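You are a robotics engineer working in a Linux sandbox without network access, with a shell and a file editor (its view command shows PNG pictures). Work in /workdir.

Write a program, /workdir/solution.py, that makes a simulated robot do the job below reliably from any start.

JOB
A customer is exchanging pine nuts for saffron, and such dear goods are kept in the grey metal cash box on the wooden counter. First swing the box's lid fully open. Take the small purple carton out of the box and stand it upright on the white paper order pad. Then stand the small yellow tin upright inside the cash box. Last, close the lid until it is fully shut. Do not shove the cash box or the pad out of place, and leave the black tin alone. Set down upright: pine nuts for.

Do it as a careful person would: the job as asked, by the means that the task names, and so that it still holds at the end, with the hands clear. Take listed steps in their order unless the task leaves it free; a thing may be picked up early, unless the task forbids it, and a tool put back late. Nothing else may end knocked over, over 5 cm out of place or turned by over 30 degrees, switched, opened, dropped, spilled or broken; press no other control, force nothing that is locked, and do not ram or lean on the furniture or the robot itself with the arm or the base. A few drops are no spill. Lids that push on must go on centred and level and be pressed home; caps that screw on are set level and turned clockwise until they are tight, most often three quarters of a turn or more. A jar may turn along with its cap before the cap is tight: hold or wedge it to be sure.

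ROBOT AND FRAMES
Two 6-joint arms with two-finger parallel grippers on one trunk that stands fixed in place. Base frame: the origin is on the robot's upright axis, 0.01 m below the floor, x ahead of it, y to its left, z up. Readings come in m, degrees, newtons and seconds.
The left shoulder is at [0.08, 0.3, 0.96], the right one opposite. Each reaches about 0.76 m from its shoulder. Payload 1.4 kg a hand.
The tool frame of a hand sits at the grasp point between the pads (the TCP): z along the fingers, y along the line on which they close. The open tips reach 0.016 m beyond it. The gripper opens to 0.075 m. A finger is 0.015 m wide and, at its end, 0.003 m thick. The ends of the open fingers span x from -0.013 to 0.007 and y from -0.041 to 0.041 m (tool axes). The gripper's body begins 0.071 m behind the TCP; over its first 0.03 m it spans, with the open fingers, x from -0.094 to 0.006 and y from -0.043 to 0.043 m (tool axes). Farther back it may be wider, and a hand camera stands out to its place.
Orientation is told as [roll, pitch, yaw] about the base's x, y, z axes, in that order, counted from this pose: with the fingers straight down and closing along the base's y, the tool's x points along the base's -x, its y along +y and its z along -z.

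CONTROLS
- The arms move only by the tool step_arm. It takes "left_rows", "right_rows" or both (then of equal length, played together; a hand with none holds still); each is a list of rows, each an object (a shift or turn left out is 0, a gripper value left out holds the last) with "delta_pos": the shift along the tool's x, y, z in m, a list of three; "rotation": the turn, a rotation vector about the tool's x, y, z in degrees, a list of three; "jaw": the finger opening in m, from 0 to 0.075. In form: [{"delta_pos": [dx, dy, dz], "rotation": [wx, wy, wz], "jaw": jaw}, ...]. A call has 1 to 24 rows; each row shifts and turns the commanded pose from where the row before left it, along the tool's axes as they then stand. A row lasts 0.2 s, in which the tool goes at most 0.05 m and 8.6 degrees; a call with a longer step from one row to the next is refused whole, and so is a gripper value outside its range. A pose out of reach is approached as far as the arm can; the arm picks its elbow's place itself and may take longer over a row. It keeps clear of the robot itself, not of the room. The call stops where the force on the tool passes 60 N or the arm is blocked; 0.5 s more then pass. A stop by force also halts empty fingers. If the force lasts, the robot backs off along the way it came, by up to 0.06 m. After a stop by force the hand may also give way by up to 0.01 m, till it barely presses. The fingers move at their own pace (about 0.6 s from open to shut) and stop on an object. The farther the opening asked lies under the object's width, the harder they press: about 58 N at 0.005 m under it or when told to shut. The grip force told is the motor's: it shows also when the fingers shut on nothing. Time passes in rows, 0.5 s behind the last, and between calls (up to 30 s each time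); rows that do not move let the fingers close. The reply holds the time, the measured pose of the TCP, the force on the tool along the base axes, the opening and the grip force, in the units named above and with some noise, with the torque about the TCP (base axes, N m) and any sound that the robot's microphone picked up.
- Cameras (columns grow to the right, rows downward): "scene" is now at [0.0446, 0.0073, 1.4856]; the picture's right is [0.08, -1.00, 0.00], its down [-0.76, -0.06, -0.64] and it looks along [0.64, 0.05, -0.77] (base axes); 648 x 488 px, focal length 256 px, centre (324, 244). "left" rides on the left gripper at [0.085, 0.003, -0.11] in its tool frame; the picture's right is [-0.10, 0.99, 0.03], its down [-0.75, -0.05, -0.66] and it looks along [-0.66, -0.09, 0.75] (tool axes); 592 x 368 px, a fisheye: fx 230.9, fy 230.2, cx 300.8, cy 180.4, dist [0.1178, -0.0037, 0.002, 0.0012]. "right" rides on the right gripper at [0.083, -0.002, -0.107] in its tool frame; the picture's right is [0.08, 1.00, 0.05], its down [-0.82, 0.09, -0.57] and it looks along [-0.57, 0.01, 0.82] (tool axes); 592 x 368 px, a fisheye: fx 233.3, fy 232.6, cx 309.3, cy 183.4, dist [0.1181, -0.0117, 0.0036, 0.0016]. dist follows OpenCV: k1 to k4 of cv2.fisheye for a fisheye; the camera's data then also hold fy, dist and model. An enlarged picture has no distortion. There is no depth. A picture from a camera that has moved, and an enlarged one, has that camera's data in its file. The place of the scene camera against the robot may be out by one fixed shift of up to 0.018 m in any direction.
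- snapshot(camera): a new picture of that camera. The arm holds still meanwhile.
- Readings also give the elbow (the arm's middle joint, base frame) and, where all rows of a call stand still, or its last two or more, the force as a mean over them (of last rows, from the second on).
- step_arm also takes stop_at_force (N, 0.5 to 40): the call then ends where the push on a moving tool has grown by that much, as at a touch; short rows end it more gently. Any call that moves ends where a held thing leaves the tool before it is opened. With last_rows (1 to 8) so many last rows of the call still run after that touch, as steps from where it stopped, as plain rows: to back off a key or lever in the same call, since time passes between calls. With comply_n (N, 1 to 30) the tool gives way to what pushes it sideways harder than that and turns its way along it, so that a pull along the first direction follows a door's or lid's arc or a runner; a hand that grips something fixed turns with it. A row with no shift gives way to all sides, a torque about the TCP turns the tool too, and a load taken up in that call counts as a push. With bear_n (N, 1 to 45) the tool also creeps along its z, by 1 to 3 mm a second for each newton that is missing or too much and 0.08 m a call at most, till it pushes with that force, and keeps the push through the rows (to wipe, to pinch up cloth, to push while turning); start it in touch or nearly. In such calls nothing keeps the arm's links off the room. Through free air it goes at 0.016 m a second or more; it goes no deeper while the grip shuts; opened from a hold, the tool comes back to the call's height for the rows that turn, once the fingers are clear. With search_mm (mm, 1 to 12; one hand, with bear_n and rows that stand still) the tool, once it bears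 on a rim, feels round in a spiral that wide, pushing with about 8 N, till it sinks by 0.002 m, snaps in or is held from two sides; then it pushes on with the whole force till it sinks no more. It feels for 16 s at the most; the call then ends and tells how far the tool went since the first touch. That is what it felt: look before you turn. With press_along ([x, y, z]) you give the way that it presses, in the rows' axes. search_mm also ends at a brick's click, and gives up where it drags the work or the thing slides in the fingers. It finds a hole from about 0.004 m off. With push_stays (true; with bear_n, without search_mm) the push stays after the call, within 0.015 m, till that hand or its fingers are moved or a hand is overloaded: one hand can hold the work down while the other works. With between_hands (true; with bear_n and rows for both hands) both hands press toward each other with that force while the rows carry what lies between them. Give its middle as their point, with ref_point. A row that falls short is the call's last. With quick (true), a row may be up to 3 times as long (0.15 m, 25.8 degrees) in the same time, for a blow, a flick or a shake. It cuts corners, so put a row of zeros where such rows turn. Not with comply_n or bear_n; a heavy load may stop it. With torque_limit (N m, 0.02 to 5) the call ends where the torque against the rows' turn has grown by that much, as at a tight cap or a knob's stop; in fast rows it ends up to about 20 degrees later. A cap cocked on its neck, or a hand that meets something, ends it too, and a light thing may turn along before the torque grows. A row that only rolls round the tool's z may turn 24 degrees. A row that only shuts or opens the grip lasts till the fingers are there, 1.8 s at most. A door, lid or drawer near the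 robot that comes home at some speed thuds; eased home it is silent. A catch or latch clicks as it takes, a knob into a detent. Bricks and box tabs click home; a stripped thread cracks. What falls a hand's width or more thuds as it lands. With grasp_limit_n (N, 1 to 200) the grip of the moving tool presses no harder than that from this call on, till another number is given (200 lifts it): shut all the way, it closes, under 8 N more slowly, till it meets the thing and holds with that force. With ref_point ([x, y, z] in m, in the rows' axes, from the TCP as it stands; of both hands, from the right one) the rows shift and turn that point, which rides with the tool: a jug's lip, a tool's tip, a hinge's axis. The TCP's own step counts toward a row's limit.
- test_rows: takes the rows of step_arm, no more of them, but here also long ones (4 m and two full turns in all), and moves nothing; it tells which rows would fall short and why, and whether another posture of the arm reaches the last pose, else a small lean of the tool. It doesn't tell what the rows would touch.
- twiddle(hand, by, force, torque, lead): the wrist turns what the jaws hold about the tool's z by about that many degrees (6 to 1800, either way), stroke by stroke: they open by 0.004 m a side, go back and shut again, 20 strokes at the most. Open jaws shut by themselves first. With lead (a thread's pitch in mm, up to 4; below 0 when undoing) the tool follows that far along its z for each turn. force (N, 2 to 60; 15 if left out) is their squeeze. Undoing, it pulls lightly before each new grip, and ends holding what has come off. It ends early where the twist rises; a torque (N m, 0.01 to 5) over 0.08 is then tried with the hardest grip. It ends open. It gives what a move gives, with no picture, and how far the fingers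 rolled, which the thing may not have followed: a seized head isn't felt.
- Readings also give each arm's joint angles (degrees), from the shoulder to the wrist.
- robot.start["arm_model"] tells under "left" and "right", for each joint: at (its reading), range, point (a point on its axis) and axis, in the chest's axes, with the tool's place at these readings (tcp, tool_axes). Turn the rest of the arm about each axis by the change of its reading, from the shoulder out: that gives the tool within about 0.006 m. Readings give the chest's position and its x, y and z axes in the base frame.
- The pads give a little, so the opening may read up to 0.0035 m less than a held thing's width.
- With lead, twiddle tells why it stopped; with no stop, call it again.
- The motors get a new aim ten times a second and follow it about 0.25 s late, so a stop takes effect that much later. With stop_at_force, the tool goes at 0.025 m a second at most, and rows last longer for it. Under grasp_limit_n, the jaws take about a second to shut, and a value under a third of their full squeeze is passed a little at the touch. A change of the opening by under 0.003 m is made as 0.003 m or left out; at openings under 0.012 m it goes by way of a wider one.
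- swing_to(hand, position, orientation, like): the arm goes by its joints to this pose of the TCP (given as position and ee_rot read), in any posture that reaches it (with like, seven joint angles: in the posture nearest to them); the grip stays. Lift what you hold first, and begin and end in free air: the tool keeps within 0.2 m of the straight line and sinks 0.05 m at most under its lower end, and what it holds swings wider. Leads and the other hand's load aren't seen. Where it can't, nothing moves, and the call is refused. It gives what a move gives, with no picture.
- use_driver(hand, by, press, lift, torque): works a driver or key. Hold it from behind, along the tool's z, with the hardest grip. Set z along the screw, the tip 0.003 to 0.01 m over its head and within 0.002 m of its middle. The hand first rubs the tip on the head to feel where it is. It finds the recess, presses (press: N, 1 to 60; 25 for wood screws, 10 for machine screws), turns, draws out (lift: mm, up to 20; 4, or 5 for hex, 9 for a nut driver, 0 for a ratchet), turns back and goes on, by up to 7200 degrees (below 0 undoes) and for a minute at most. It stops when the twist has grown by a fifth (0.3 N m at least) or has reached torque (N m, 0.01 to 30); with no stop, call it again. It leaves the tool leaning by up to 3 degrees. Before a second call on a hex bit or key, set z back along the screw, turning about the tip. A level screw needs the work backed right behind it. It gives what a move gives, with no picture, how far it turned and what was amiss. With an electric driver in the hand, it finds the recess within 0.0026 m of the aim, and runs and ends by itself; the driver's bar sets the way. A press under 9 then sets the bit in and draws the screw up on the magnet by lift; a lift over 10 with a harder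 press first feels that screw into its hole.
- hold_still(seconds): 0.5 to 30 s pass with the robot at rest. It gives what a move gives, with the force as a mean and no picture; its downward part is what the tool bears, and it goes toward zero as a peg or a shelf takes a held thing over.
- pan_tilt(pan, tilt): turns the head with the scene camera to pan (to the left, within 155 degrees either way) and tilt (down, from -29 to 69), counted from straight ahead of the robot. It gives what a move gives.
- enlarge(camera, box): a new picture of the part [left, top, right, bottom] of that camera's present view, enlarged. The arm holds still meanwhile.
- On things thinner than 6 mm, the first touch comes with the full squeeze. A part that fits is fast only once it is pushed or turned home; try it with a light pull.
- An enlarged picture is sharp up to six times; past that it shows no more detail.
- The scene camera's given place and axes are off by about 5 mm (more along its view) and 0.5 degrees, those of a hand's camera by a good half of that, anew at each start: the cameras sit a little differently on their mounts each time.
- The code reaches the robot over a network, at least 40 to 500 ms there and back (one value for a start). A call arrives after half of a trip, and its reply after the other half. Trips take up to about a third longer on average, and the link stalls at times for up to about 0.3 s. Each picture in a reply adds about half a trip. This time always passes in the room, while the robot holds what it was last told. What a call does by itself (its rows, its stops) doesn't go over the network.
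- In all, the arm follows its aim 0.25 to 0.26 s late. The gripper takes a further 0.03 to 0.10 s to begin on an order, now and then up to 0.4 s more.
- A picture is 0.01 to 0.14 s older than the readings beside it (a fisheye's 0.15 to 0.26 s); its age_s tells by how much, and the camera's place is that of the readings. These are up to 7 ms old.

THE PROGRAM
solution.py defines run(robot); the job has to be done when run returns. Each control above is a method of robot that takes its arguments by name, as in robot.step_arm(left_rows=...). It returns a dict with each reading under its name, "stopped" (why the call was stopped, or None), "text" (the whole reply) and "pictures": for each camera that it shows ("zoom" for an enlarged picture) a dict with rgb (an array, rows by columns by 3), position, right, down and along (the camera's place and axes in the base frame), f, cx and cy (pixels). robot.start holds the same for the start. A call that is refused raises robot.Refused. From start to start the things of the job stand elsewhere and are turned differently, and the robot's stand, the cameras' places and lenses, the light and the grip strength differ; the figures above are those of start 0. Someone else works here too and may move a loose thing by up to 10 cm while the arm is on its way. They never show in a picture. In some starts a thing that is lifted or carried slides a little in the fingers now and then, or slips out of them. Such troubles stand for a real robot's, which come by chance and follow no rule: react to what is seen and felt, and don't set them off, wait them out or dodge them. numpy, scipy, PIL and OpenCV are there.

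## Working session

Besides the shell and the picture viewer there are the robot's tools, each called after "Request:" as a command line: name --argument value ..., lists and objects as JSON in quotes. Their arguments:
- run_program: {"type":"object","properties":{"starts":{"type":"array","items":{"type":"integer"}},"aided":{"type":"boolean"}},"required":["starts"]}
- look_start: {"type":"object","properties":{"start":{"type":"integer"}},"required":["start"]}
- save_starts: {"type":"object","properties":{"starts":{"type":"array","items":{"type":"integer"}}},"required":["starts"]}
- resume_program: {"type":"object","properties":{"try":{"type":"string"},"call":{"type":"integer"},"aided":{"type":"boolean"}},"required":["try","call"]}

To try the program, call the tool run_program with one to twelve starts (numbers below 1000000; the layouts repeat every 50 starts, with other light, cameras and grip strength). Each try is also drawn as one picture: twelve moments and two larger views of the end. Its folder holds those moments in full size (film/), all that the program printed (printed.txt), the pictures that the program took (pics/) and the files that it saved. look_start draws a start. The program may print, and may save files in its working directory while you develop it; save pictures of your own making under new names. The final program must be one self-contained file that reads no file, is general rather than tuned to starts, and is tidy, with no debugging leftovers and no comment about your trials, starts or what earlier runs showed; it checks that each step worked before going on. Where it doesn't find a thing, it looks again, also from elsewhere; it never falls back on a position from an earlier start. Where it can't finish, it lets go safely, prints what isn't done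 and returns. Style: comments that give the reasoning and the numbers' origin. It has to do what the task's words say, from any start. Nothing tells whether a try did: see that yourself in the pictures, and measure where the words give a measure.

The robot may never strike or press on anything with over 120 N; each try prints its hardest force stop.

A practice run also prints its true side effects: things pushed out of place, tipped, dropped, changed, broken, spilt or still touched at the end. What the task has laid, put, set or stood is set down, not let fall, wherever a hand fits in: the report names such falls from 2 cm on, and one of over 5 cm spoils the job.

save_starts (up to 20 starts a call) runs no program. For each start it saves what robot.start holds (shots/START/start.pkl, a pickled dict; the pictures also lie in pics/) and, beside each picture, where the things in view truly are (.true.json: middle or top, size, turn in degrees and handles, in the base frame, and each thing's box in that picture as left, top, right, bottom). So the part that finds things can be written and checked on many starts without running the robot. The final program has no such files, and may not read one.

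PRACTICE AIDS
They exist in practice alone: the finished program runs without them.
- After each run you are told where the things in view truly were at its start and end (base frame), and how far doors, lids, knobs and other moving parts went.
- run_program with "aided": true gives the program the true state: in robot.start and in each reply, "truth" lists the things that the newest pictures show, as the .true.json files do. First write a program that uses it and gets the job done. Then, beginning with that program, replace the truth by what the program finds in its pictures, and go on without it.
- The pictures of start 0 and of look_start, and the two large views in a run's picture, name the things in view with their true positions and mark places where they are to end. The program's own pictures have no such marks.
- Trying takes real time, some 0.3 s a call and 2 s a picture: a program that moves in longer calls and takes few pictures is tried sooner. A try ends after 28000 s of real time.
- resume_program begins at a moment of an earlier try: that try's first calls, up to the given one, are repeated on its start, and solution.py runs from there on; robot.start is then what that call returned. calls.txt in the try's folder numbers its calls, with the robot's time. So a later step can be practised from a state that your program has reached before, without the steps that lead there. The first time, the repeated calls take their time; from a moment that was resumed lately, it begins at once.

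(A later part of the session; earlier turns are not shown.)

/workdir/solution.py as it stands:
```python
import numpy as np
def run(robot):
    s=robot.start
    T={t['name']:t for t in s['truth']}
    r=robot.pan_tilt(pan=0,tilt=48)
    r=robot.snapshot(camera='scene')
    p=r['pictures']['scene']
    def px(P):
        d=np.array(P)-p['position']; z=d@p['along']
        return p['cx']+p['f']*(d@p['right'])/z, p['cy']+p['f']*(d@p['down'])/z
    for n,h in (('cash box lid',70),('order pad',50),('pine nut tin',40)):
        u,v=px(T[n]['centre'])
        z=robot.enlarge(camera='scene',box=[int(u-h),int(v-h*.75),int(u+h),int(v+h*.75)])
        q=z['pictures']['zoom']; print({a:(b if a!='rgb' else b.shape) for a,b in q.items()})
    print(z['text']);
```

```bash
cd /workdir && ls -R runs/006_start0; cat runs/006_start0/calls.txt
```

```text
runs/006_start0:
calls.txt
film
film.png
pics
printed.txt
solution.py

runs/006_start0/film:
00_0s.png
01_0s.png
02_0s.png
03_1s.png
04_1s.png
05_1s.png
06_1s.png
07_1s.png
08_1s.png
09_1s.png
10_1s.png
11_1s.png

runs/006_start0/pics:
000_left.json
000_left.png
000_right.json
000_right.png
000_scene.json
000_scene.png
002_scene.json
002_scene.png
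003_zoom.json
003_zoom.png
004_zoom.json
004_zoom.png
005_zoom.json
005_zoom.png
1 1.1 s pan_tilt
2 1.2 s snapshot
3 1.2 s enlarge
4 1.3 s enlarge
5 1.4 s enlarge
```

View /workdir/runs/006_start0/film.png

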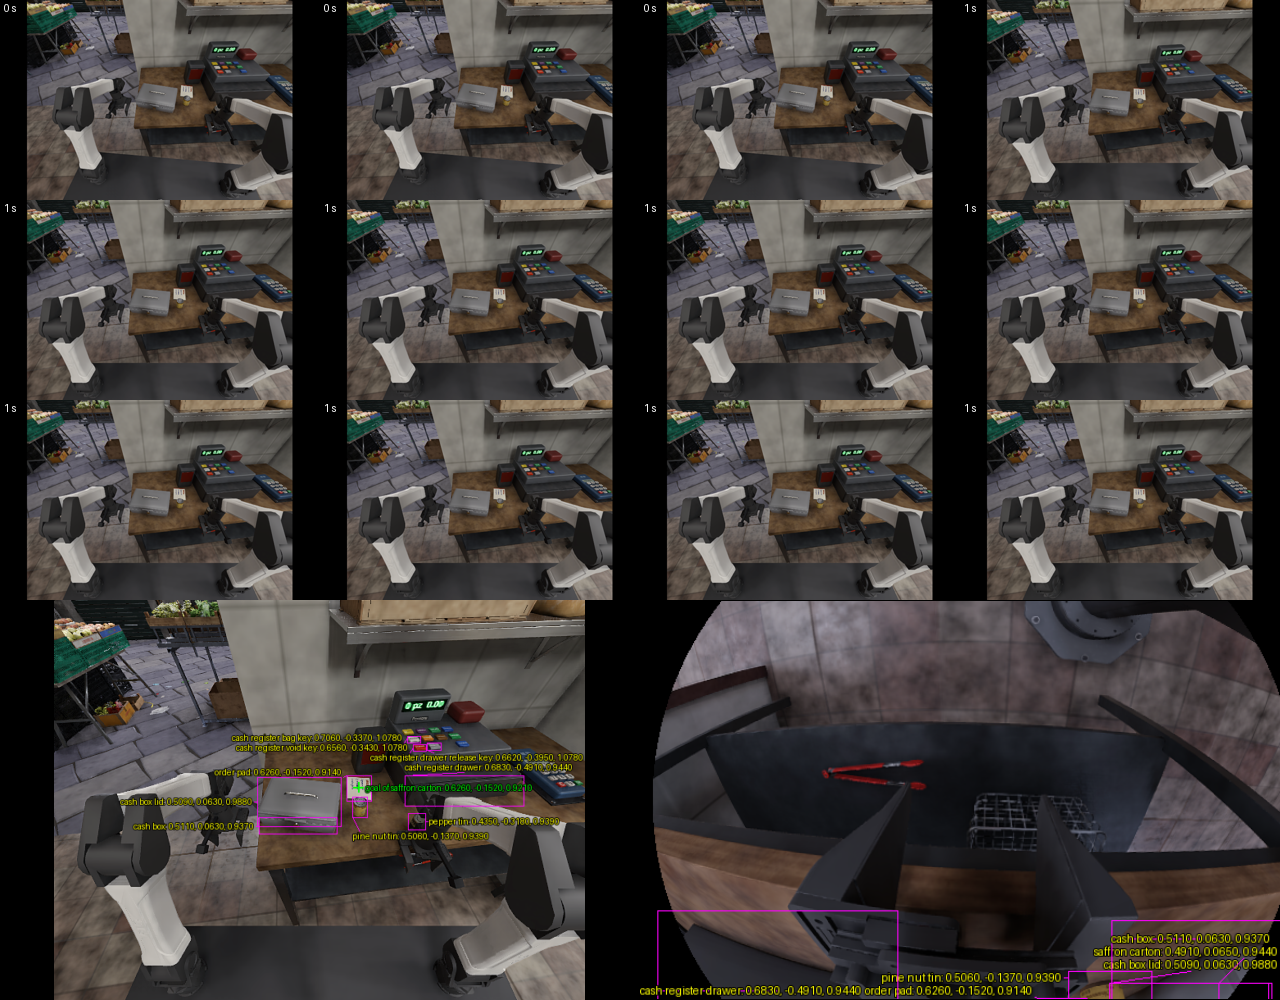

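View /workdir/runs/006_start0/pics/003_zoom.png

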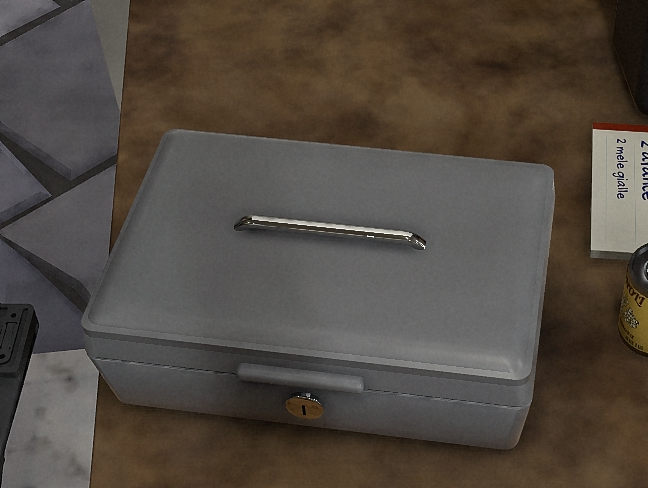

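View /workdir/runs/006_start0/pics/004_zoom.png

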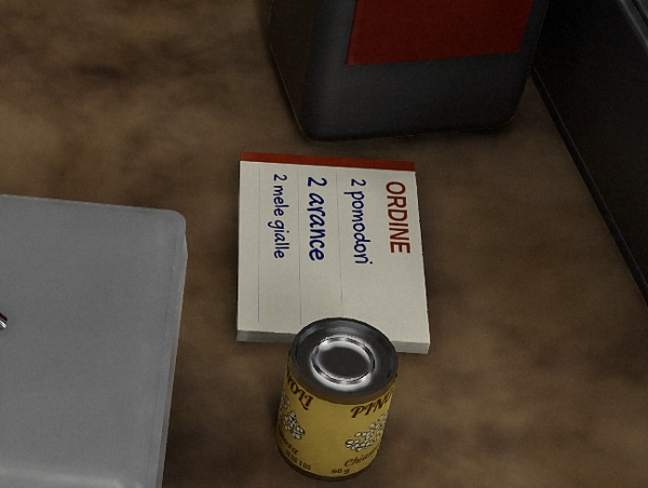

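```bash
cd /workdir && ls -la --time-style=full-iso runs shots | head -30
```

```text
runs:
total 24
drwxr-xr-x 6 agent agent 4096 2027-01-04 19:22:08.228791258 +0000 .
drwxr-xr-x 7 agent agent 4096 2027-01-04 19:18:58.572799776 +0000 ..
drwxr-xr-x 3 agent agent 4096 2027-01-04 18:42:51.558220370 +0000 002_start1
drwxr-xr-x 4 agent agent 4096 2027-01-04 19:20:59.748794334 +0000 005_start0
drwxr-xr-x 4 agent agent 4096 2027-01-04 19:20:31.588795598 +0000 005_start47
drwxr-xr-x 4 agent agent 4096 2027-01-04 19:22:22.652790611 +0000 006_start0

shots:
total 208
drwxr-xr-x 52 agent agent 4096 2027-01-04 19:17:40.352803288 +0000 .
drwxr-xr-x  7 agent agent 4096 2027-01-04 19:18:58.572799776 +0000 ..
drwxr-xr-x  3 agent agent 4096 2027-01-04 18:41:33.124900616 +0000 0
drwxr-xr-x  3 agent agent 4096 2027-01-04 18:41:37.636900414 +0000 1
drwxr-xr-x  3 agent agent 4096 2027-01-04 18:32:36.920924697 +0000 10
drwxr-xr-x  3 agent agent 4096 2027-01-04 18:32:37.872924654 +0000 11
drwxr-xr-x  3 agent agent 4096 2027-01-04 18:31:01.228928994 +0000 12
drwxr-xr-x  3 agent agent 4096 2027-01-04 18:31:01.204928995 +0000 13
drwxr-xr-x  3 agent agent 4096 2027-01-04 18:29:19.256933573 +0000 14
drwxr-xr-x  3 agent agent 4096 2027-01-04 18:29:19.256933573 +0000 15
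drwxr-xr-x  3 agent agent 4096 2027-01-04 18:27:50.420937563 +0000 16
drwxr-xr-x  3 agent agent 4096 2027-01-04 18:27:49.924937585 +0000 17
drwxr-xr-x  3 agent agent 4096 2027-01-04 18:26:08.312942149 +0000 18
drwxr-xr-x  3 agent agent 4096 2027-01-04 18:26:09.056942115 +0000 19
drwxr-xr-x  3 agent agent 4096 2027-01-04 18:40:18.408903972 +0000 2
drwxr-xr-x  3 agent agent 4096 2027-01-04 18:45:23.724890260 +0000 20
drwxr-xr-x  3 agent agent 4096 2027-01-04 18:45:20.628890399 +0000 21
drwxr-xr-x  3 agent agent 4096 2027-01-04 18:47:35.532884341 +0000 22
drwxr-xr-x  3 agent agent 4096 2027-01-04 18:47:35.512884342 +0000 23
```

```bash
cd /workdir && cat > dev/kin.py <<'E'
import numpy as np, pickle
from scipy.spatial.transform import Rotation as Rot
R0=np.diag([-1.,1.,-1.])
def rot(axis,deg): 
    a=np.array(axis,float); return Rot.from_rotvec(a/np.linalg.norm(a)*np.radians(deg)).as_matrix()
def rpy2R(r): return Rot.from_euler('xyz',r,degrees=True).as_matrix()@R0
def R2rpy(R): return Rot.from_matrix(R@R0).as_euler('xyz',degrees=True)
def fk(m,q):
    R=np.eye(3);t=np.zeros(3)
    for i in range(7):
        a=np.array(m['axis'][i])
        if not a.any(): continue
        Ri=rot(a,q[i]-m['at'][i]); p=np.array(m['point'][i])
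        t=t+R@(p-Ri@p); R=R@Ri
    return R@np.array(m['tcp'])+t+[0,0,0.96], R@np.array(m['tool_axes']).T
if __name__=='__main__':
    for s in [0,1,5,9]:
        d=pickle.load(open(f'shots/{s}/start.pkl','rb'))
        for h in ['left','right']:
            m=d['arm_model'][h]; P=np.array(m['point']);A=np.array(m['axis']);T=np.array(m['tool_axes'])
            # wrist centre
            M=np.c_[A[5],-A[6]]; st=np.linalg.lstsq(M,P[6]-P[5],rcond=None)[0]; W=P[5]+st[0]*A[5]
            u=P[3]-P[1]; f=P[4]-P[3]; w=W-P[4]
            el=lambda v: np.degrees(np.arctan2(v@np.cross(A[1],[0,0,1]),v[2]))
            print(s,h,m['at'],np.round([np.linalg.norm(u),np.linalg.norm(f),np.linalg.norm(w),np.linalg.norm(W-P[6]-st[1]*A[6])],4),np.round(T@(m['tcp']-W),4),np.round([el(u)-m['at'][1],el(f)-m['at'][1]-m['at'][3],el(w)-m['at'][1]-m['at'][3]-m['at'][4]],2))
            print('    ',np.round(rpy2R(d[h+'_ee_rot'])-T.T,3).ravel())
E
python3 dev/kin.py
```

```text
0 left [-0.28, 26.54, 0.0, 93.21, 60.06, 90.33, -0.23] [2.640e-01 2.522e-01 7.400e-02 1.000e-04] [4.400e-02 1.000e-04 1.663e-01] [ 1.000e-02 -1.375e+01 -3.000e-02]
     [ 0.     0.001  0.     0.001 -0.    -0.001 -0.    -0.001  0.   ]
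0 right [-0.28, 7.95, 0.0, 118.32, 53.36, 90.44, -0.25] [0.264  0.2522 0.074  0.    ] [ 0.044  -0.      0.1663] [-0.000e+00 -1.375e+01  1.000e-02]
     [ 0.    -0.001  0.    -0.001 -0.     0.001 -0.     0.001 -0.   ]
1 left [-0.27, 26.6, 0.0, 93.24, 59.92, 89.62, -0.32] [2.640e-01 2.523e-01 7.400e-02 1.000e-04] [ 0.044  -0.      0.1664] [-1.000e-02 -1.375e+01  5.000e-02]
     [ 0.     0.001 -0.001  0.001 -0.    -0.     0.001 -0.     0.   ]
1 right [-15.38, 7.31, 0.0, 119.08, 53.39, 89.7, -15.44] [0.264  0.2523 0.0741 0.    ] [0.044  0.     0.1662] [  0.   -13.75   0.03]
     [ 0.    -0.001  0.    -0.001 -0.    -0.001 -0.    -0.001  0.   ]
5 left [-0.32, 4.81, 0.0, 87.43, 87.62, 90.46, -0.3] [0.264  0.2523 0.074  0.    ] [0.044  0.     0.1663] [-1.000e-02 -1.374e+01  5.000e-02]
     [ 0.     0.    -0.001  0.    -0.     0.001  0.001  0.001  0.   ]
5 right [-36.11, 1.48, 0.0, 90.85, 88.27, 90.21, -35.83] [2.640e-01 2.522e-01 7.400e-02 1.000e-04] [0.0441 0.     0.1663] [  -0.    -13.76 -360.03]
     [-0.  0.  0.  0. -0.  0. -0.  0. -0.]
9 left [0.12, 26.69, 0.0, 93.18, 59.89, 90.44, -0.35] [0.264  0.2522 0.074  0.    ] [ 0.0441 -0.      0.1664] [  0.   -13.76  -0.03]
     [ 0.     0.001 -0.001  0.001  0.    -0.001  0.001 -0.001  0.   ]
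9 right [10.95, 7.66, 0.0, 118.72, 53.23, 90.25, 10.91] [0.264  0.2522 0.074  0.    ] [0.044  0.     0.1663] [ 1.000e-02 -1.376e+01  4.000e-02]
     [ 0.     0.001 -0.001  0.001 -0.    -0.001  0.001 -0.     0.   ]
```

```bash
cd /workdir && cat > dev/mont.py <<'E'
import sys,cv2,numpy as np
def mont(ims,out,cols,size=None,labels=None):
    ims=[cv2.imread(i) if isinstance(i,str) else i for i in ims]
    if size is None: size=(ims[0].shape[1],ims[0].shape[0])
    L=[]
    for k,i in enumerate(ims):
        s=min(size[0]/i.shape[1],size[1]/i.shape[0])
        j=cv2.resize(i,(int(i.shape[1]*s),int(i.shape[0]*s)),interpolation=cv2.INTER_AREA if s<1 else cv2.INTER_CUBIC)
        c=np.zeros((size[1],size[0],3),np.uint8); c[:j.shape[0],:j.shape[1]]=j
        if labels: cv2.putText(c,str(labels[k]),(3,14),0,0.5,(0,255,255),1)
        L.append(c)
    while len(L)%cols: L.append(np.zeros_like(L[0]))
    cv2.imwrite(out,np.vstack([np.hstack(L[r:r+cols]) for r in range(0,len(L),cols)]))
if __name__=='__main__':
    out,cols,w,h=sys.argv[1:5]; f=sys.argv[5:]
    mont(f,out,int(cols),(int(w),int(h)),[x.split('/')[1][-8:]+' '+x.split('/')[-1][:-4] for x in f])
E
python3 - <<'E'
import sys; sys.path.insert(0,'dev')
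from mont import *
import pickle
ims=[];S=[2,4,5,9,11,19,21,27,29,37,44,47]
for s in S:
    ims.append(pickle.load(open(f'shots/{s}/start.pkl','rb'))['pictures']['scene']['rgb'][:,:,::-1].copy())
mont(ims,'pics/m.png',3,(520,392),S)
E
```

```text
(no output)
```

View /workdir/pics/m.png

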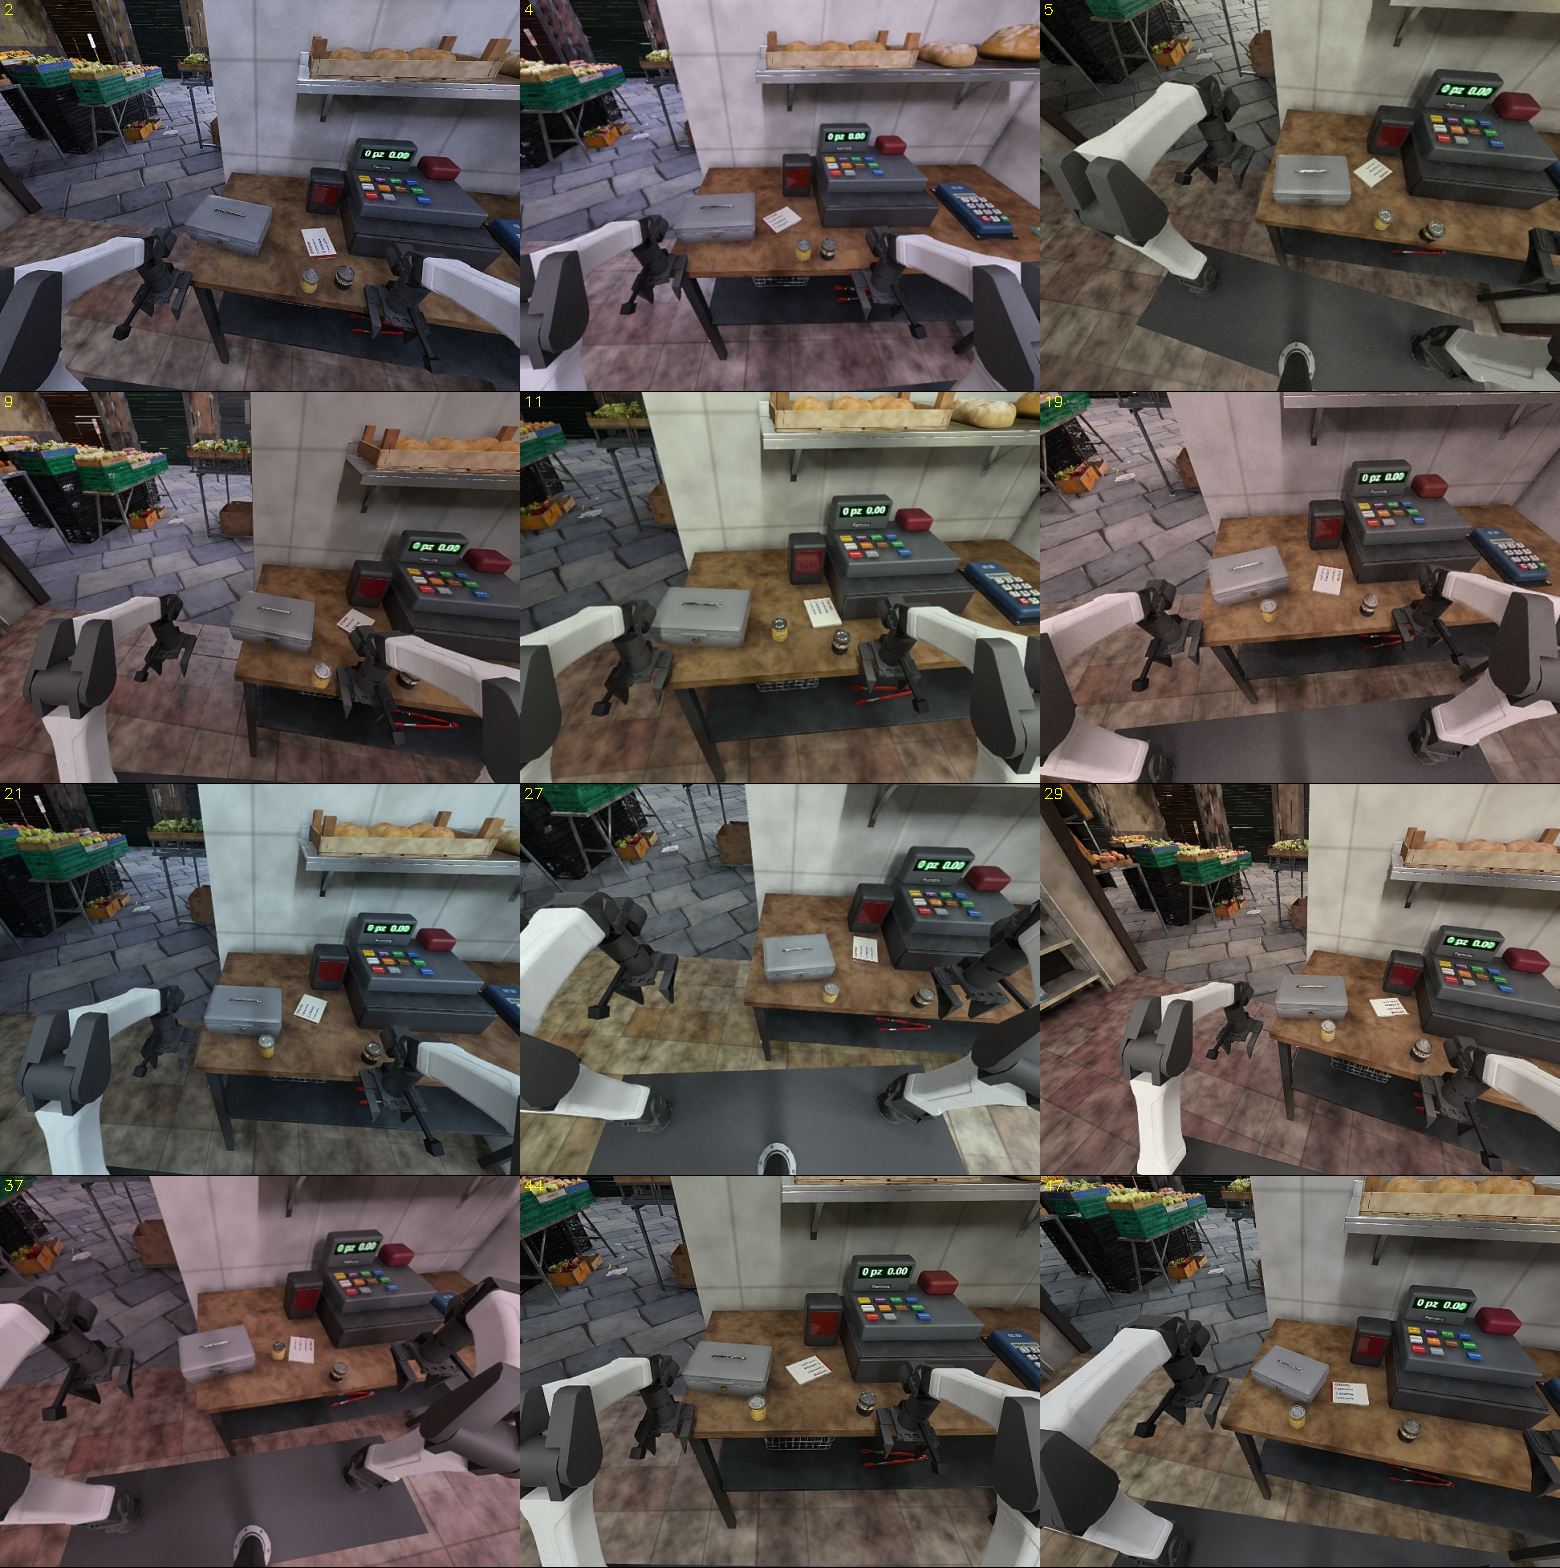

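```bash
cd /workdir && cat > dev/lib0.py <<'E'
import numpy as np, pickle
from scipy.spatial.transform import Rotation as Rot
R0=np.diag([-1.,1.,-1.])
def unit(v): v=np.array(v,float); return v/np.linalg.norm(v)
def rot(axis,deg): return Rot.from_rotvec(unit(axis)*np.radians(deg)).as_matrix()
def rpy2R(r): return Rot.from_euler('xyz',r,degrees=True).as_matrix()@R0
def R2rpy(R): return Rot.from_matrix(R@R0).as_euler('xyz',degrees=True)
def rv(R): return np.degrees(Rot.from_matrix(R).as_rotvec())
def ori(az,tilt,roll=0): return rot([0,0,1],az)@rot([0,1,0],-tilt)@R0@rot([0,0,1],roll)
def ik(side,p,R):
    W=np.array(p)-0.044*R[:,0]-0.1663*R[:,2]-[0.06,0.3 if side=='left' else -0.3,0.96]
    az=np.arctan2(W[1],W[0]); e=np.array([np.cos(az),np.sin(az),0]); n=np.array([-e[1],e[0],0])
    z=R[:,2]; s=z@n; d=unit(z-s*n); a5=np.cross(n,d)
    q5=np.degrees(np.arcsin(s)); q6=np.degrees(np.arctan2(np.cross(a5,R[:,0])@z,a5@R[:,0]))
    J=W-0.074*d; r=J@e-0.02; h=J[2]; L=np.hypot(r,h)
    c=(L*L-0.264**2-0.2522**2)/(2*0.264*0.2522)
    if c>1: return None
    b=np.arccos(c); q2=np.arctan2(r,h)-np.arctan2(0.2522*np.sin(b),0.264+0.2522*c)
    q2=np.degrees(q2); q3=np.degrees(b)+13.75; q4=np.degrees(np.arctan2(d@e,d[2]))%360-q2-q3
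    return np.array([np.degrees(az),q2,q3,q4,q5,q6])
LOG=[]
class Arm:
    def __init__(s,robot,side):
        s.r=robot;s.side=side;s.read(robot.start); s.pc,s.Rc=s.p.copy(),s.R.copy()
    def read(s,r):
        s.last=r; s.p=np.array(r[s.side+'_position']); s.R=rpy2R(r[s.side+'_ee_rot']); s.f=np.array(r[s.side+'_ft_force']); s.w=r[s.side+'_width']
    def show(s,tag=''):
        r=s.last
        print(tag,s.side[0],'t',r['t'],'p',s.p,'err',np.round((s.p-s.pc)*1000,1),np.round(rv(s.R@s.Rc.T),1),'F',s.f,'w',s.w,r[s.side+'_finger_force'],'q',r[s.side+'_joint angles'],r['stopped'], [l for l in r['text'].split('\n') if not l.startswith(('left_','right_','t:','chest','head'))])
    def path(s,poses,jaw=None,step=0.03,astep=7,tag='',**kw):
        rows=[];p,R=s.pc,s.Rc
        for P,Q in poses:
            P=np.array(P,float); w=rv(R.T@Q); n=max(1,int(np.ceil(max(np.linalg.norm(P-p)/step,np.linalg.norm(w)/astep))))
            p0,Q0=p,R
            for k in range(1,n+1):
                p1=p0+(P-p0)*k/n; R1=Q0@Rot.from_rotvec(np.radians(w)*k/n).as_matrix()
                row={'delta_pos':(R.T@(p1-p)).tolist(),'rotation':rv(R.T@R1).tolist()}
                if jaw is not None: row['jaw']=jaw
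                rows.append(row); p,R=p1,R1
        s.pc,s.Rc=p,R
        for i in range(0,len(rows),24):
            s.read(s.r.step_arm(**{s.side+'_rows':rows[i:i+24]},**kw))
            if s.last['stopped']: break
        s.show(tag); return s.last
    def go(s,p=None,R=None,**kw): return s.path([(s.pc if p is None else p,s.Rc if R is None else R)],**kw)
def proj(c,P):
    d=np.atleast_2d(P)-c['position']; x,y,z=d@c['right'],d@c['down'],d@c['along']
    if c.get('model')=='fisheye':
        r=np.hypot(x,y)+1e-12; t=np.arctan2(r,z); k=c['dist']; td=t*(1+k[0]*t**2+k[1]*t**4+k[2]*t**6+k[3]*t**8)
        return np.c_[c['cx']+c['f']*td*x/r,c['cy']+c['fy']*td*y/r]
    return np.c_[c['cx']+c['f']*x/z,c['cy']+c.get('fy',c['f'])*y/z]
def zoom(robot,cam,c,P,k):
    u,v=proj(c,P)[0]; H,W=c['rgb'].shape[:2]; w,h=W/k/2,H/k/2
    u=np.clip(u,w,W-w);v=np.clip(v,h,H-h)
    r=robot.enlarge(camera=cam,box=[int(u-w),int(v-h),int(u+w),int(v+h)]); return r['pictures']['zoom']
def snap(robot,cam):
    r=robot.snapshot(camera=cam); return r['pictures'][cam]
def truth(r): return {t['name']:t for t in r.get('truth',[])}
E
cat > dev/p1.py <<'E'
def run(robot):
    L,R=Arm(robot,'left'),Arm(robot,'right'); out=[]
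    T=truth(robot.start)
    for i in range(3): L.go(tag='zero')
    print(L.last['pictures'].keys())
    R.go([0.28,-0.35,1.1],ori(0,30))
    L.go([0.36,0.32,1.1],ori(0,30))
    for i in range(2): L.go(tag='zero')
    robot.pan_tilt(pan=10,tilt=45); c=snap(robot,'scene')
    r=robot.snapshot(camera='left'); print(r['text'], r.keys())
    out.append(('box',None,zoom(robot,'scene',c,T['cash box']['centre'],5)))
    for k,(p,Q,j) in enumerate([([0.45,0.05,1.15],ori(-80,80,0),0.075),([0.45,0.05,1.15],ori(-85,90,45),0.075),([0.45,0.05,1.15],ori(-85,90,45),0.0),([0.45,0.05,1.15],ori(-85,90,-45),0.0),([0.45,0.05,1.15],ori(-85,90,-45),0.075)]):
        print(ik('left',p,Q))
        L.go(p,Q,jaw=j); L.go(jaw=j)
        out.append(('hand',L.last,zoom(robot,'scene',c,L.p-0.08*L.R[:,2],3)))
        out.append(('own',L.last,snap(robot,'left')))
    b=np.array(T['cash box']['centre'])
    for p,Q in [([0.45,0.3,1.05],ori(-30,45)),([0.44,0.25,1.0],ori(-70,30)),([0.42,0.22,0.93],ori(-90,30)),([0.42,0.22,1.05],ori(-60,30)),([0.39,0.08,1.0],ori(-10,40)),([0.39,0.08,0.96],ori(-10,45))]:
        print(ik('left',p,Q))
        L.go(p,Q); L.go()
        h=snap(robot,'left'); out.append(('own',L.last,h))
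        out.append(('ownz',L.last,zoom(robot,'left',h,T['cash box lid']['handles'][0],2.5)))
        out.append(('hand',L.last,zoom(robot,'scene',c,L.p,4)))
    pickle.dump(out,open('out.pkl','wb'))
E
cat dev/lib0.py dev/p1.py > solution.py
```

```text
(no output)
```

Request:
run_program --starts '[0]' --aided true

```text
start 0: the program ran to its end; ended at 42 s after 61 calls; force stops 0; side effects: none; picture: runs/007_start0/film.png
truly, at the start (base frame, m): cash box lid middle [0.509, 0.063, 0.988], turned to -0.0 degrees (shut 0.0, open 105.0); saffron carton middle [0.491, 0.065, 0.944], turned 82.0 degrees; order pad middle [0.626, -0.152, 0.914], turned 174.0 degrees; pine nut tin middle [0.506, -0.137, 0.939], turned -167.0 degrees; pepper tin middle [0.435, -0.318, 0.939], turned 79.0 degrees; cash box middle [0.511, 0.063, 0.937], turned -98.0 degrees; cash register void key middle [0.656, -0.343, 1.078], slid to -0.0 (shut 0.0, open 0.004); cash register drawer release key middle [0.662, -0.395, 1.078], slid to -0.0 (shut 0.0, open 0.004); cash register drawer middle [0.683, -0.491, 0.944], slid to 0.0 (shut 0.0, open 0.24); cash register bag key middle [0.706, -0.337, 1.078], slid to -0.0 (shut 0.0, open 0.004)
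truly, at the end (base frame, m): cash box lid middle [0.509, 0.063, 0.988], turned to -0.0 degrees (shut 0.0, open 105.0); saffron carton middle [0.491, 0.065, 0.944], turned 82.0 degrees; order pad middle [0.626, -0.152, 0.914], turned 174.0 degrees; pine nut tin middle [0.506, -0.137, 0.939], turned -167.0 degrees; cash box middle [0.511, 0.063, 0.937], turned -98.0 degrees; pepper tin middle [0.435, -0.318, 0.939], turned 79.0 degrees; cash register void key middle [0.656, -0.343, 1.078], slid to -0.0 (shut 0.0, open 0.004); cash register drawer release key middle [0.662, -0.395, 1.078], slid to -0.0 (shut 0.0, open 0.004); cash register total key middle [0.675, -0.498, 1.078], slid to -0.0 (shut 0.0, open 0.004); cash register bag key middle [0.706, -0.337, 1.078], slid to -0.0 (shut 0.0, open 0.004); cash register juice key middle [0.712, -0.388, 1.078], slid to -0.0 (shut 0.0, open 0.004); cash register chestnuts key middle [0.718, -0.44, 1.078], slid to -0.0 (shut 0.0, open 0.004)
truly, parts that move: cash box lid turns from 0 (shut) to 105 (open) degrees: -0 at the start, -0 to -0 on the way, -0 at the end; cash register void key slides from 0 (shut) to 4 (open) mm: -0 at the start, -0 to -0 on the way, -0 at the end; cash register drawer release key slides from 0 (shut) to 4 (open) mm: -0 at the start, -0 to -0 on the way, -0 at the end; cash register drawer slides from 0 (shut) to 240 (open) mm: 0 at the start, 0 to 0 on the way, 0 at the end; cash register bag key slides from 0 (shut) to 4 (open) mm: -0 at the start, -0 to -0 on the way, -0 at the end; cash register total key slides from 0 (shut) to 4 (open) mm: -0 at the start, -0 to -0 on the way, -0 at the end; cash register juice key slides from 0 (shut) to 4 (open) mm: -0 at the start, -0 to -0 on the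 way, -0 at the end; cash register chestnuts key slides from 0 (shut) to 4 (open) mm: -0 at the start, -0 to -0 on the way, -0 at the end
85 0.2514 1.0033] err [-1.5  1.4  3.3] [-0.4 -0.1  0.6] F [-2.   0.3 -2.6] w 0.0747 0.1 q [0.8, 16.8, 0.0, 80.4, 70.7, 61.8, -65.5] None ["left joints allow a turn about the tool's z of: [50.0, -190.0]"]
 l t 32.2 p [0.4386 0.2512 1.0032] err [-1.4  1.2  3.2] [-0.3 -0.1  0.6] F [-4.   0.5 -2. ] w 0.0747 0.1 q [0.9, 16.8, 0.0, 80.4, 70.7, 62.0, -65.5] None ["left joints allow a turn about the tool's z of: [50.0, -190.0]"]
[ -5.54589461  19.55928759  93.05460505  64.1924926  -29.84527768
  83.6027941 ]
 l t 33.6 p [0.4216 0.2224 0.9334] err [1.6 2.4 3.4] [ 0.4 -0.6  0.5] F [4.4 1.4 2.2] w 0.0747 0.0 q [5.3, 19.0, 0.0, 93.0, 64.0, 60.6, -83.2] None ["left joints allow a turn about the tool's z of: [30.0, -210.0]"]
 l t 34.3 p [0.4215 0.2225 0.9332] err [1.5 2.5 3.2] [ 0.4 -0.6  0.6] F [ 0.7 -0.2  1.1] w 0.0747 0.0 q [5.3, 19.0, 0.0, 93.0, 64.0, 60.6, -83.2] None ["left joints allow a turn about the tool's z of: [30.0, -210.0]"]
[ -6.92521734  11.50038554  76.7881525   72.58205456 -23.56006046
  49.04957958]
 l t 36.2 p [0.4203 0.2218 1.0436] err [ 0.3  1.8 -6.4] [-0.3  0.5  0. ] F [-2.1  0.6 -4.2] w 0.0747 0.0 q [6.4, 11.6, 0.0, 78.2, 71.7, 65.9, -49.4] None ["left joints allow a turn about the tool's z of: [70.0, -170.0]"]
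 l t 37.0 p [0.4201 0.2214 1.0442] err [ 0.1  1.4 -5.8] [-0.4  0.5 -0.1] F [ 0.1  0.6 -2.3] w 0.0747 0.1 q [6.5, 11.6, 0.0, 78.0, 71.8, 65.9, -49.4] None ["left joints allow a turn about the tool's z of: [70.0, -170.0]"]
[-38.78865242   3.25574129 102.37626351  38.03765352  18.03233811
 -22.8281212 ]
 l t 39.5 p [0.3916 0.0815 1.0061] err [1.6 1.5 6.1] [-0.2  0.  -0.2] F [ 2.  -0.5  2.7] w 0.0747 0.1 q [38.3, 3.1, 0.0, 101.1, 39.1, 107.5, 22.3] None ["left joints allow a turn about the tool's z of: [140.0, -90.0]"]
 l t 40.2 p [0.3916 0.0813 1.0061] err [1.6 1.3 6.1] [-0.3  0.1 -0.1] F [-0.1  0.5  0.9] w 0.0747 0.1 q [38.3, 3.1, 0.0, 101.1, 39.1, 107.5, 22.5] None ["left joints allow a turn about the tool's z of: [140.0, -90.0]"]
[-39.93709888   1.24285221 116.10876808  21.73703527  20.66362515
 -22.15683631]
 l t 41.4 p [0.3907 0.0792 0.9599] err [ 0.7 -0.8 -0.1] [0.  0.5 0.1] F [ 4.5 -4.6  1.7] w 0.0747 0.0 q [39.9, 1.8, 0.0, 115.3, 22.5, 110.4, 22.4] None ["left joints allow a turn about the tool's z of: [140.0, -90.0]"]
 l t 42.2 p [0.3906 0.0792 0.96  ] err [ 0.6 -0.8  0. ] [0.  0.5 0.1] F [ 3.4 -2.7  1.6] w 0.0747 0.1 q [39.9, 1.8, 0.0, 115.3, 22.5, 110.4, 22.4] None ["left joints allow a turn about the tool's z of: [140.0, -90.0]"]
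```

```bash
cd /workdir; cut -c1-200 runs/007_start0/printed.txt | head -30; ls runs/007_start0/pics/*.png | xargs -n1 basename | tr '\n' ' '; python3 - <<'E'
import sys; sys.path.insert(0,'dev')
from mont import *
import pickle
o=pickle.load(open('runs/007_start0/out.pkl','rb'))
g=lambda i:(255*(o[i][2]['rgb'][:,:,::-1]/255.)**0.6).astype(np.uint8)
mont([g(i) for i in [1,3,5,7,9,6]],'pics/m.png',3,(600,452))
E
```

```text
zero l t 0.8 p [0.3971 0.3028 0.8862] err [0.  0.2 0. ] [-0.   0.   0.1] F [-0.2  0.3 -0.1] w 0.075 0.0 q [-0.3, 26.5, 0.0, 93.2, 60.1, 90.3, -0.2] None ["left joints allow a turn about the tool's z o
zero l t 1.5 p [0.3971 0.3028 0.8862] err [0.  0.2 0. ] [-0.   0.   0.1] F [-0.2  0.4  0. ] w 0.075 0.1 q [-0.3, 26.5, 0.0, 93.2, 60.1, 90.3, -0.2] None ["left joints allow a turn about the tool's z o
zero l t 2.3 p [0.3971 0.3028 0.8862] err [0.  0.2 0. ] [-0.   0.   0.1] F [-0.1  0.3  0.2] w 0.075 0.0 q [-0.3, 26.5, 0.0, 93.2, 60.1, 90.3, -0.2] None ["left joints allow a turn about the tool's z o
dict_keys([])
 r t 4.5 p [ 0.2798 -0.35    1.0971] err [-0.2  0.  -2.9] [ 0.   0.2 -0.3] F [2.3 1.6 1.1] w 0.075 0.1 q [-15.9, -20.9, 0.0, 95.8, 76.2, 82.3, -13.7] None ["right joints allow a turn about the tool's 
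 l t 6.7 p [0.3628 0.3188 1.0965] err [ 2.8 -1.2 -3.5] [ 0.2  0.6 -0. ] F [-0.5 -0.3 -2.4] w 0.075 0.1 q [-4.0, -5.5, 0.0, 84.7, 71.5, 88.2, -3.6] None ["left joints allow a turn about the tool's z of
zero l t 7.5 p [0.3628 0.3188 1.0965] err [ 2.8 -1.2 -3.5] [0.2 0.6 0.1] F [ 0.  -1.5 -1.8] w 0.075 0.1 q [-4.0, -5.5, 0.0, 84.7, 71.5, 88.2, -3.6] None ["left joints allow a turn about the tool's z o
zero l t 8.2 p [0.3628 0.3188 1.0965] err [ 2.8 -1.2 -3.5] [0.2 0.6 0.1] F [-0.7 -0.8 -2. ] w 0.075 0.1 q [-4.0, -5.5, 0.0, 84.7, 71.5, 88.2, -3.6] None ["left joints allow a turn about the tool's z o
taken dict_keys(['stopped', 'text', 'taken', 'truth', 'pictures'])
[-14.85310496   7.99396996  89.06097974  15.70471652 -63.32955587
  20.55082781]
 l t 12.9 p [0.451  0.0544 1.1508] err [1.  4.4 0.8] [0.1 0.1 0.7] F [-1.1  0.2  0.5] w 0.075 0.1 q [14.3, 7.6, 0.0, 89.3, 15.9, 26.9, -20.5] None ["left joints allow a turn about the tool's z of: [90
 l t 13.7 p [0.4511 0.0545 1.1509] err [1.1 4.5 0.9] [0.1 0.1 0.7] F [-2.3  0.4 -0.4] w 0.075 0.1 q [14.3, 7.6, 0.0, 89.3, 16.0, 26.9, -20.5] None ["left joints allow a turn about the tool's z of: [90
[-14.17961813   2.76998529 110.69979499 -23.46978029 -70.82038187
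  45.        ]
 l t 15.9 p [0.4527 0.0496 1.1483] err [ 2.7 -0.4 -1.7] [0.2 0.6 0.3] F [ 5.  -1.9 -0.2] w 0.075 0.0 q [14.2, 3.3, 0.0, 110.2, -22.8, 19.5, -45.0] None ["left joints allow a turn about the tool's z of
 l t 16.6 p [0.4529 0.0499 1.1482] err [ 2.9 -0.1 -1.8] [0.2 0.6 0.3] F [ 3.7 -1.1  1.1] w 0.075 0.0 q [14.2, 3.3, 0.0, 110.2, -22.8, 19.5, -45.0] None ["left joints allow a turn about the tool's z of
[-14.17961813   2.76998529 110.69979499 -23.46978029 -70.82038187
  45.        ]
 l t 18.0 p [0.4517 0.0497 1.148 ] err [ 1.7 -0.3 -2. ] [0.1 0.1 0. ] F [ 2.2 -1.3  0.2] w 0.0 44.9 q [14.2, 3.2, 0.0, 110.6, -23.6, 19.2, -45.1] None ["left joints allow a turn about the tool's z of:
 l t 18.7 p [0.4517 0.0497 1.148 ] err [ 1.7 -0.3 -2. ] [0.1 0.1 0. ] F [ 2.3 -1.1 -0.5] w 0.0 44.5 q [14.2, 3.2, 0.0, 110.6, -23.6, 19.2, -45.1] None ["left joints allow a turn about the tool's z of:
[-11.35344524  15.51497902  95.81490402 -21.32988305 -73.64655476
 -45.        ]
 l t 22.1 p [0.4477 0.0488 1.1505] err [-2.3 -1.2  0.5] [0.1 0.  0.3] F [-6.   0.8 -2.2] w 0.0 44.8 q [11.6, 14.8, 0.0, 96.4, -21.0, 16.9, 44.7] None ["left joints allow a turn about the tool's z of: 
 l t 22.8 p [0.4476 0.0488 1.1505] err [-2.4 -1.2  0.5] [ 0.1 -0.1  0.3] F [-4.5  1.6 -1.4] w 0.0 44.4 q [11.6, 14.8, 0.0, 96.4, -21.0, 16.9, 44.7] None ["left joints allow a turn about the tool's z o
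[-11.35344524  15.51497902  95.81490402 -21.32988305 -73.64655476
 -45.        ]
 l t 25.0 p [0.4471 0.0479 1.1508] err [-2.9 -2.1  0.8] [ 0.1 -0.1  0.3] F [ 0.3 -0.5  0.4] w 0.0747 0.0 q [11.7, 14.8, 0.0, 96.5, -21.0, 17.0, 44.7] None ["left joints allow a turn about the tool's z
 l t 25.7 p [0.4471 0.0479 1.1508] err [-2.9 -2.1  0.8] [ 0.1 -0.1  0.3] F [ 0.5 -0.2  0.4] w 0.0747 0.1 q [11.7, 14.8, 0.0, 96.5, -21.0, 17.0, 44.7] None ["left joints allow a turn about the tool's z
[  7.81344099   0.46143343  95.82051879  45.40891677 -25.6912705
000_left.png 000_right.png 000_scene.png 010_scene.png 011_left.png 012_zoom.png 015_zoom.png 016_left.png 020_zoom.png 021_left.png 024_zoom.png 025_left.png 029_zoom.png 030_left.png 033_zoom.png 034_left.png 038_left.png 039_zoom.png 040_zoom.png 043_left.png 044_zoom.png 045_zoom.png 049_left.png 050_zoom.png 051_zoom.png 054_left.png 055_zoom.png 056_zoom.png 060_left.png 061_zoom.png 062_zoom.png 065_left.png 066_zoom.png 067_zoom.png 
```

View /workdir/pics/m.png

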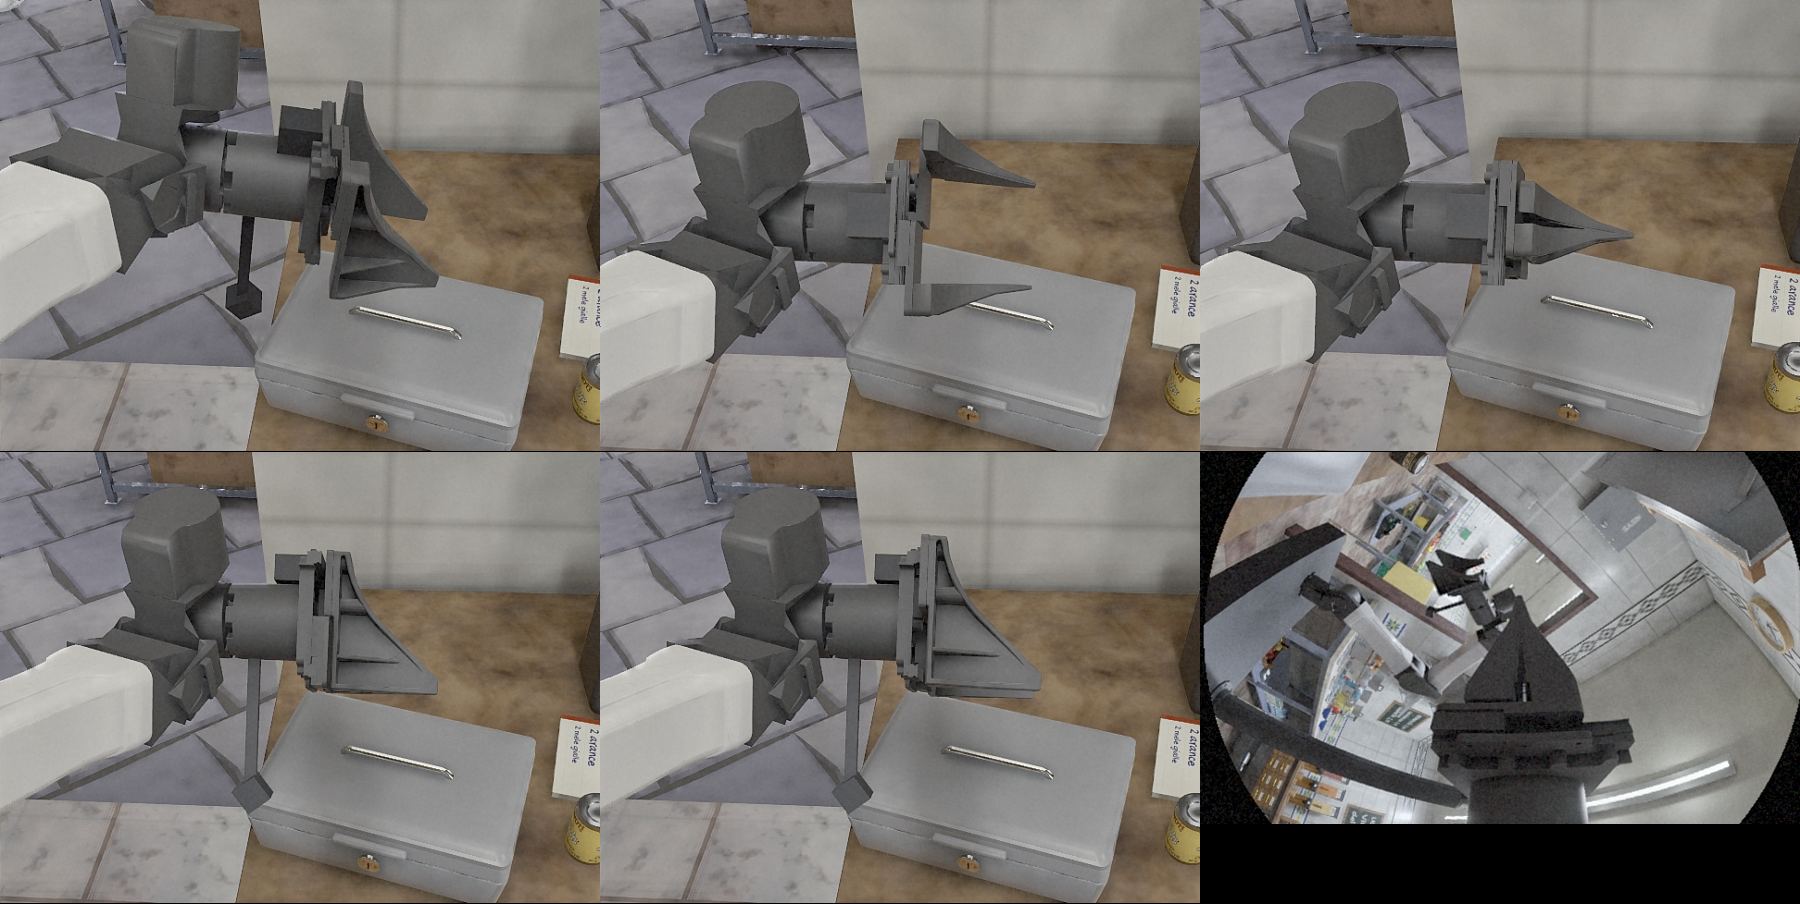

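```bash
cd /workdir && python3 - <<'E'
import sys; sys.path.insert(0,'dev')
from mont import *
import pickle
o=pickle.load(open('runs/007_start0/out.pkl','rb'))
def g(i):
    im=(255*(o[i][2]['rgb'][:,:,::-1]/255.)**0.7).astype(np.uint8)
    return im[::-1,::-1].copy() if o[i][0].startswith('own') else im
mont([g(i) for i in [14,15,16,17,18,19,23,24,25,26,27,28]],'pics/m.png',3,(592,400))
E
```

```text
(no output)
```

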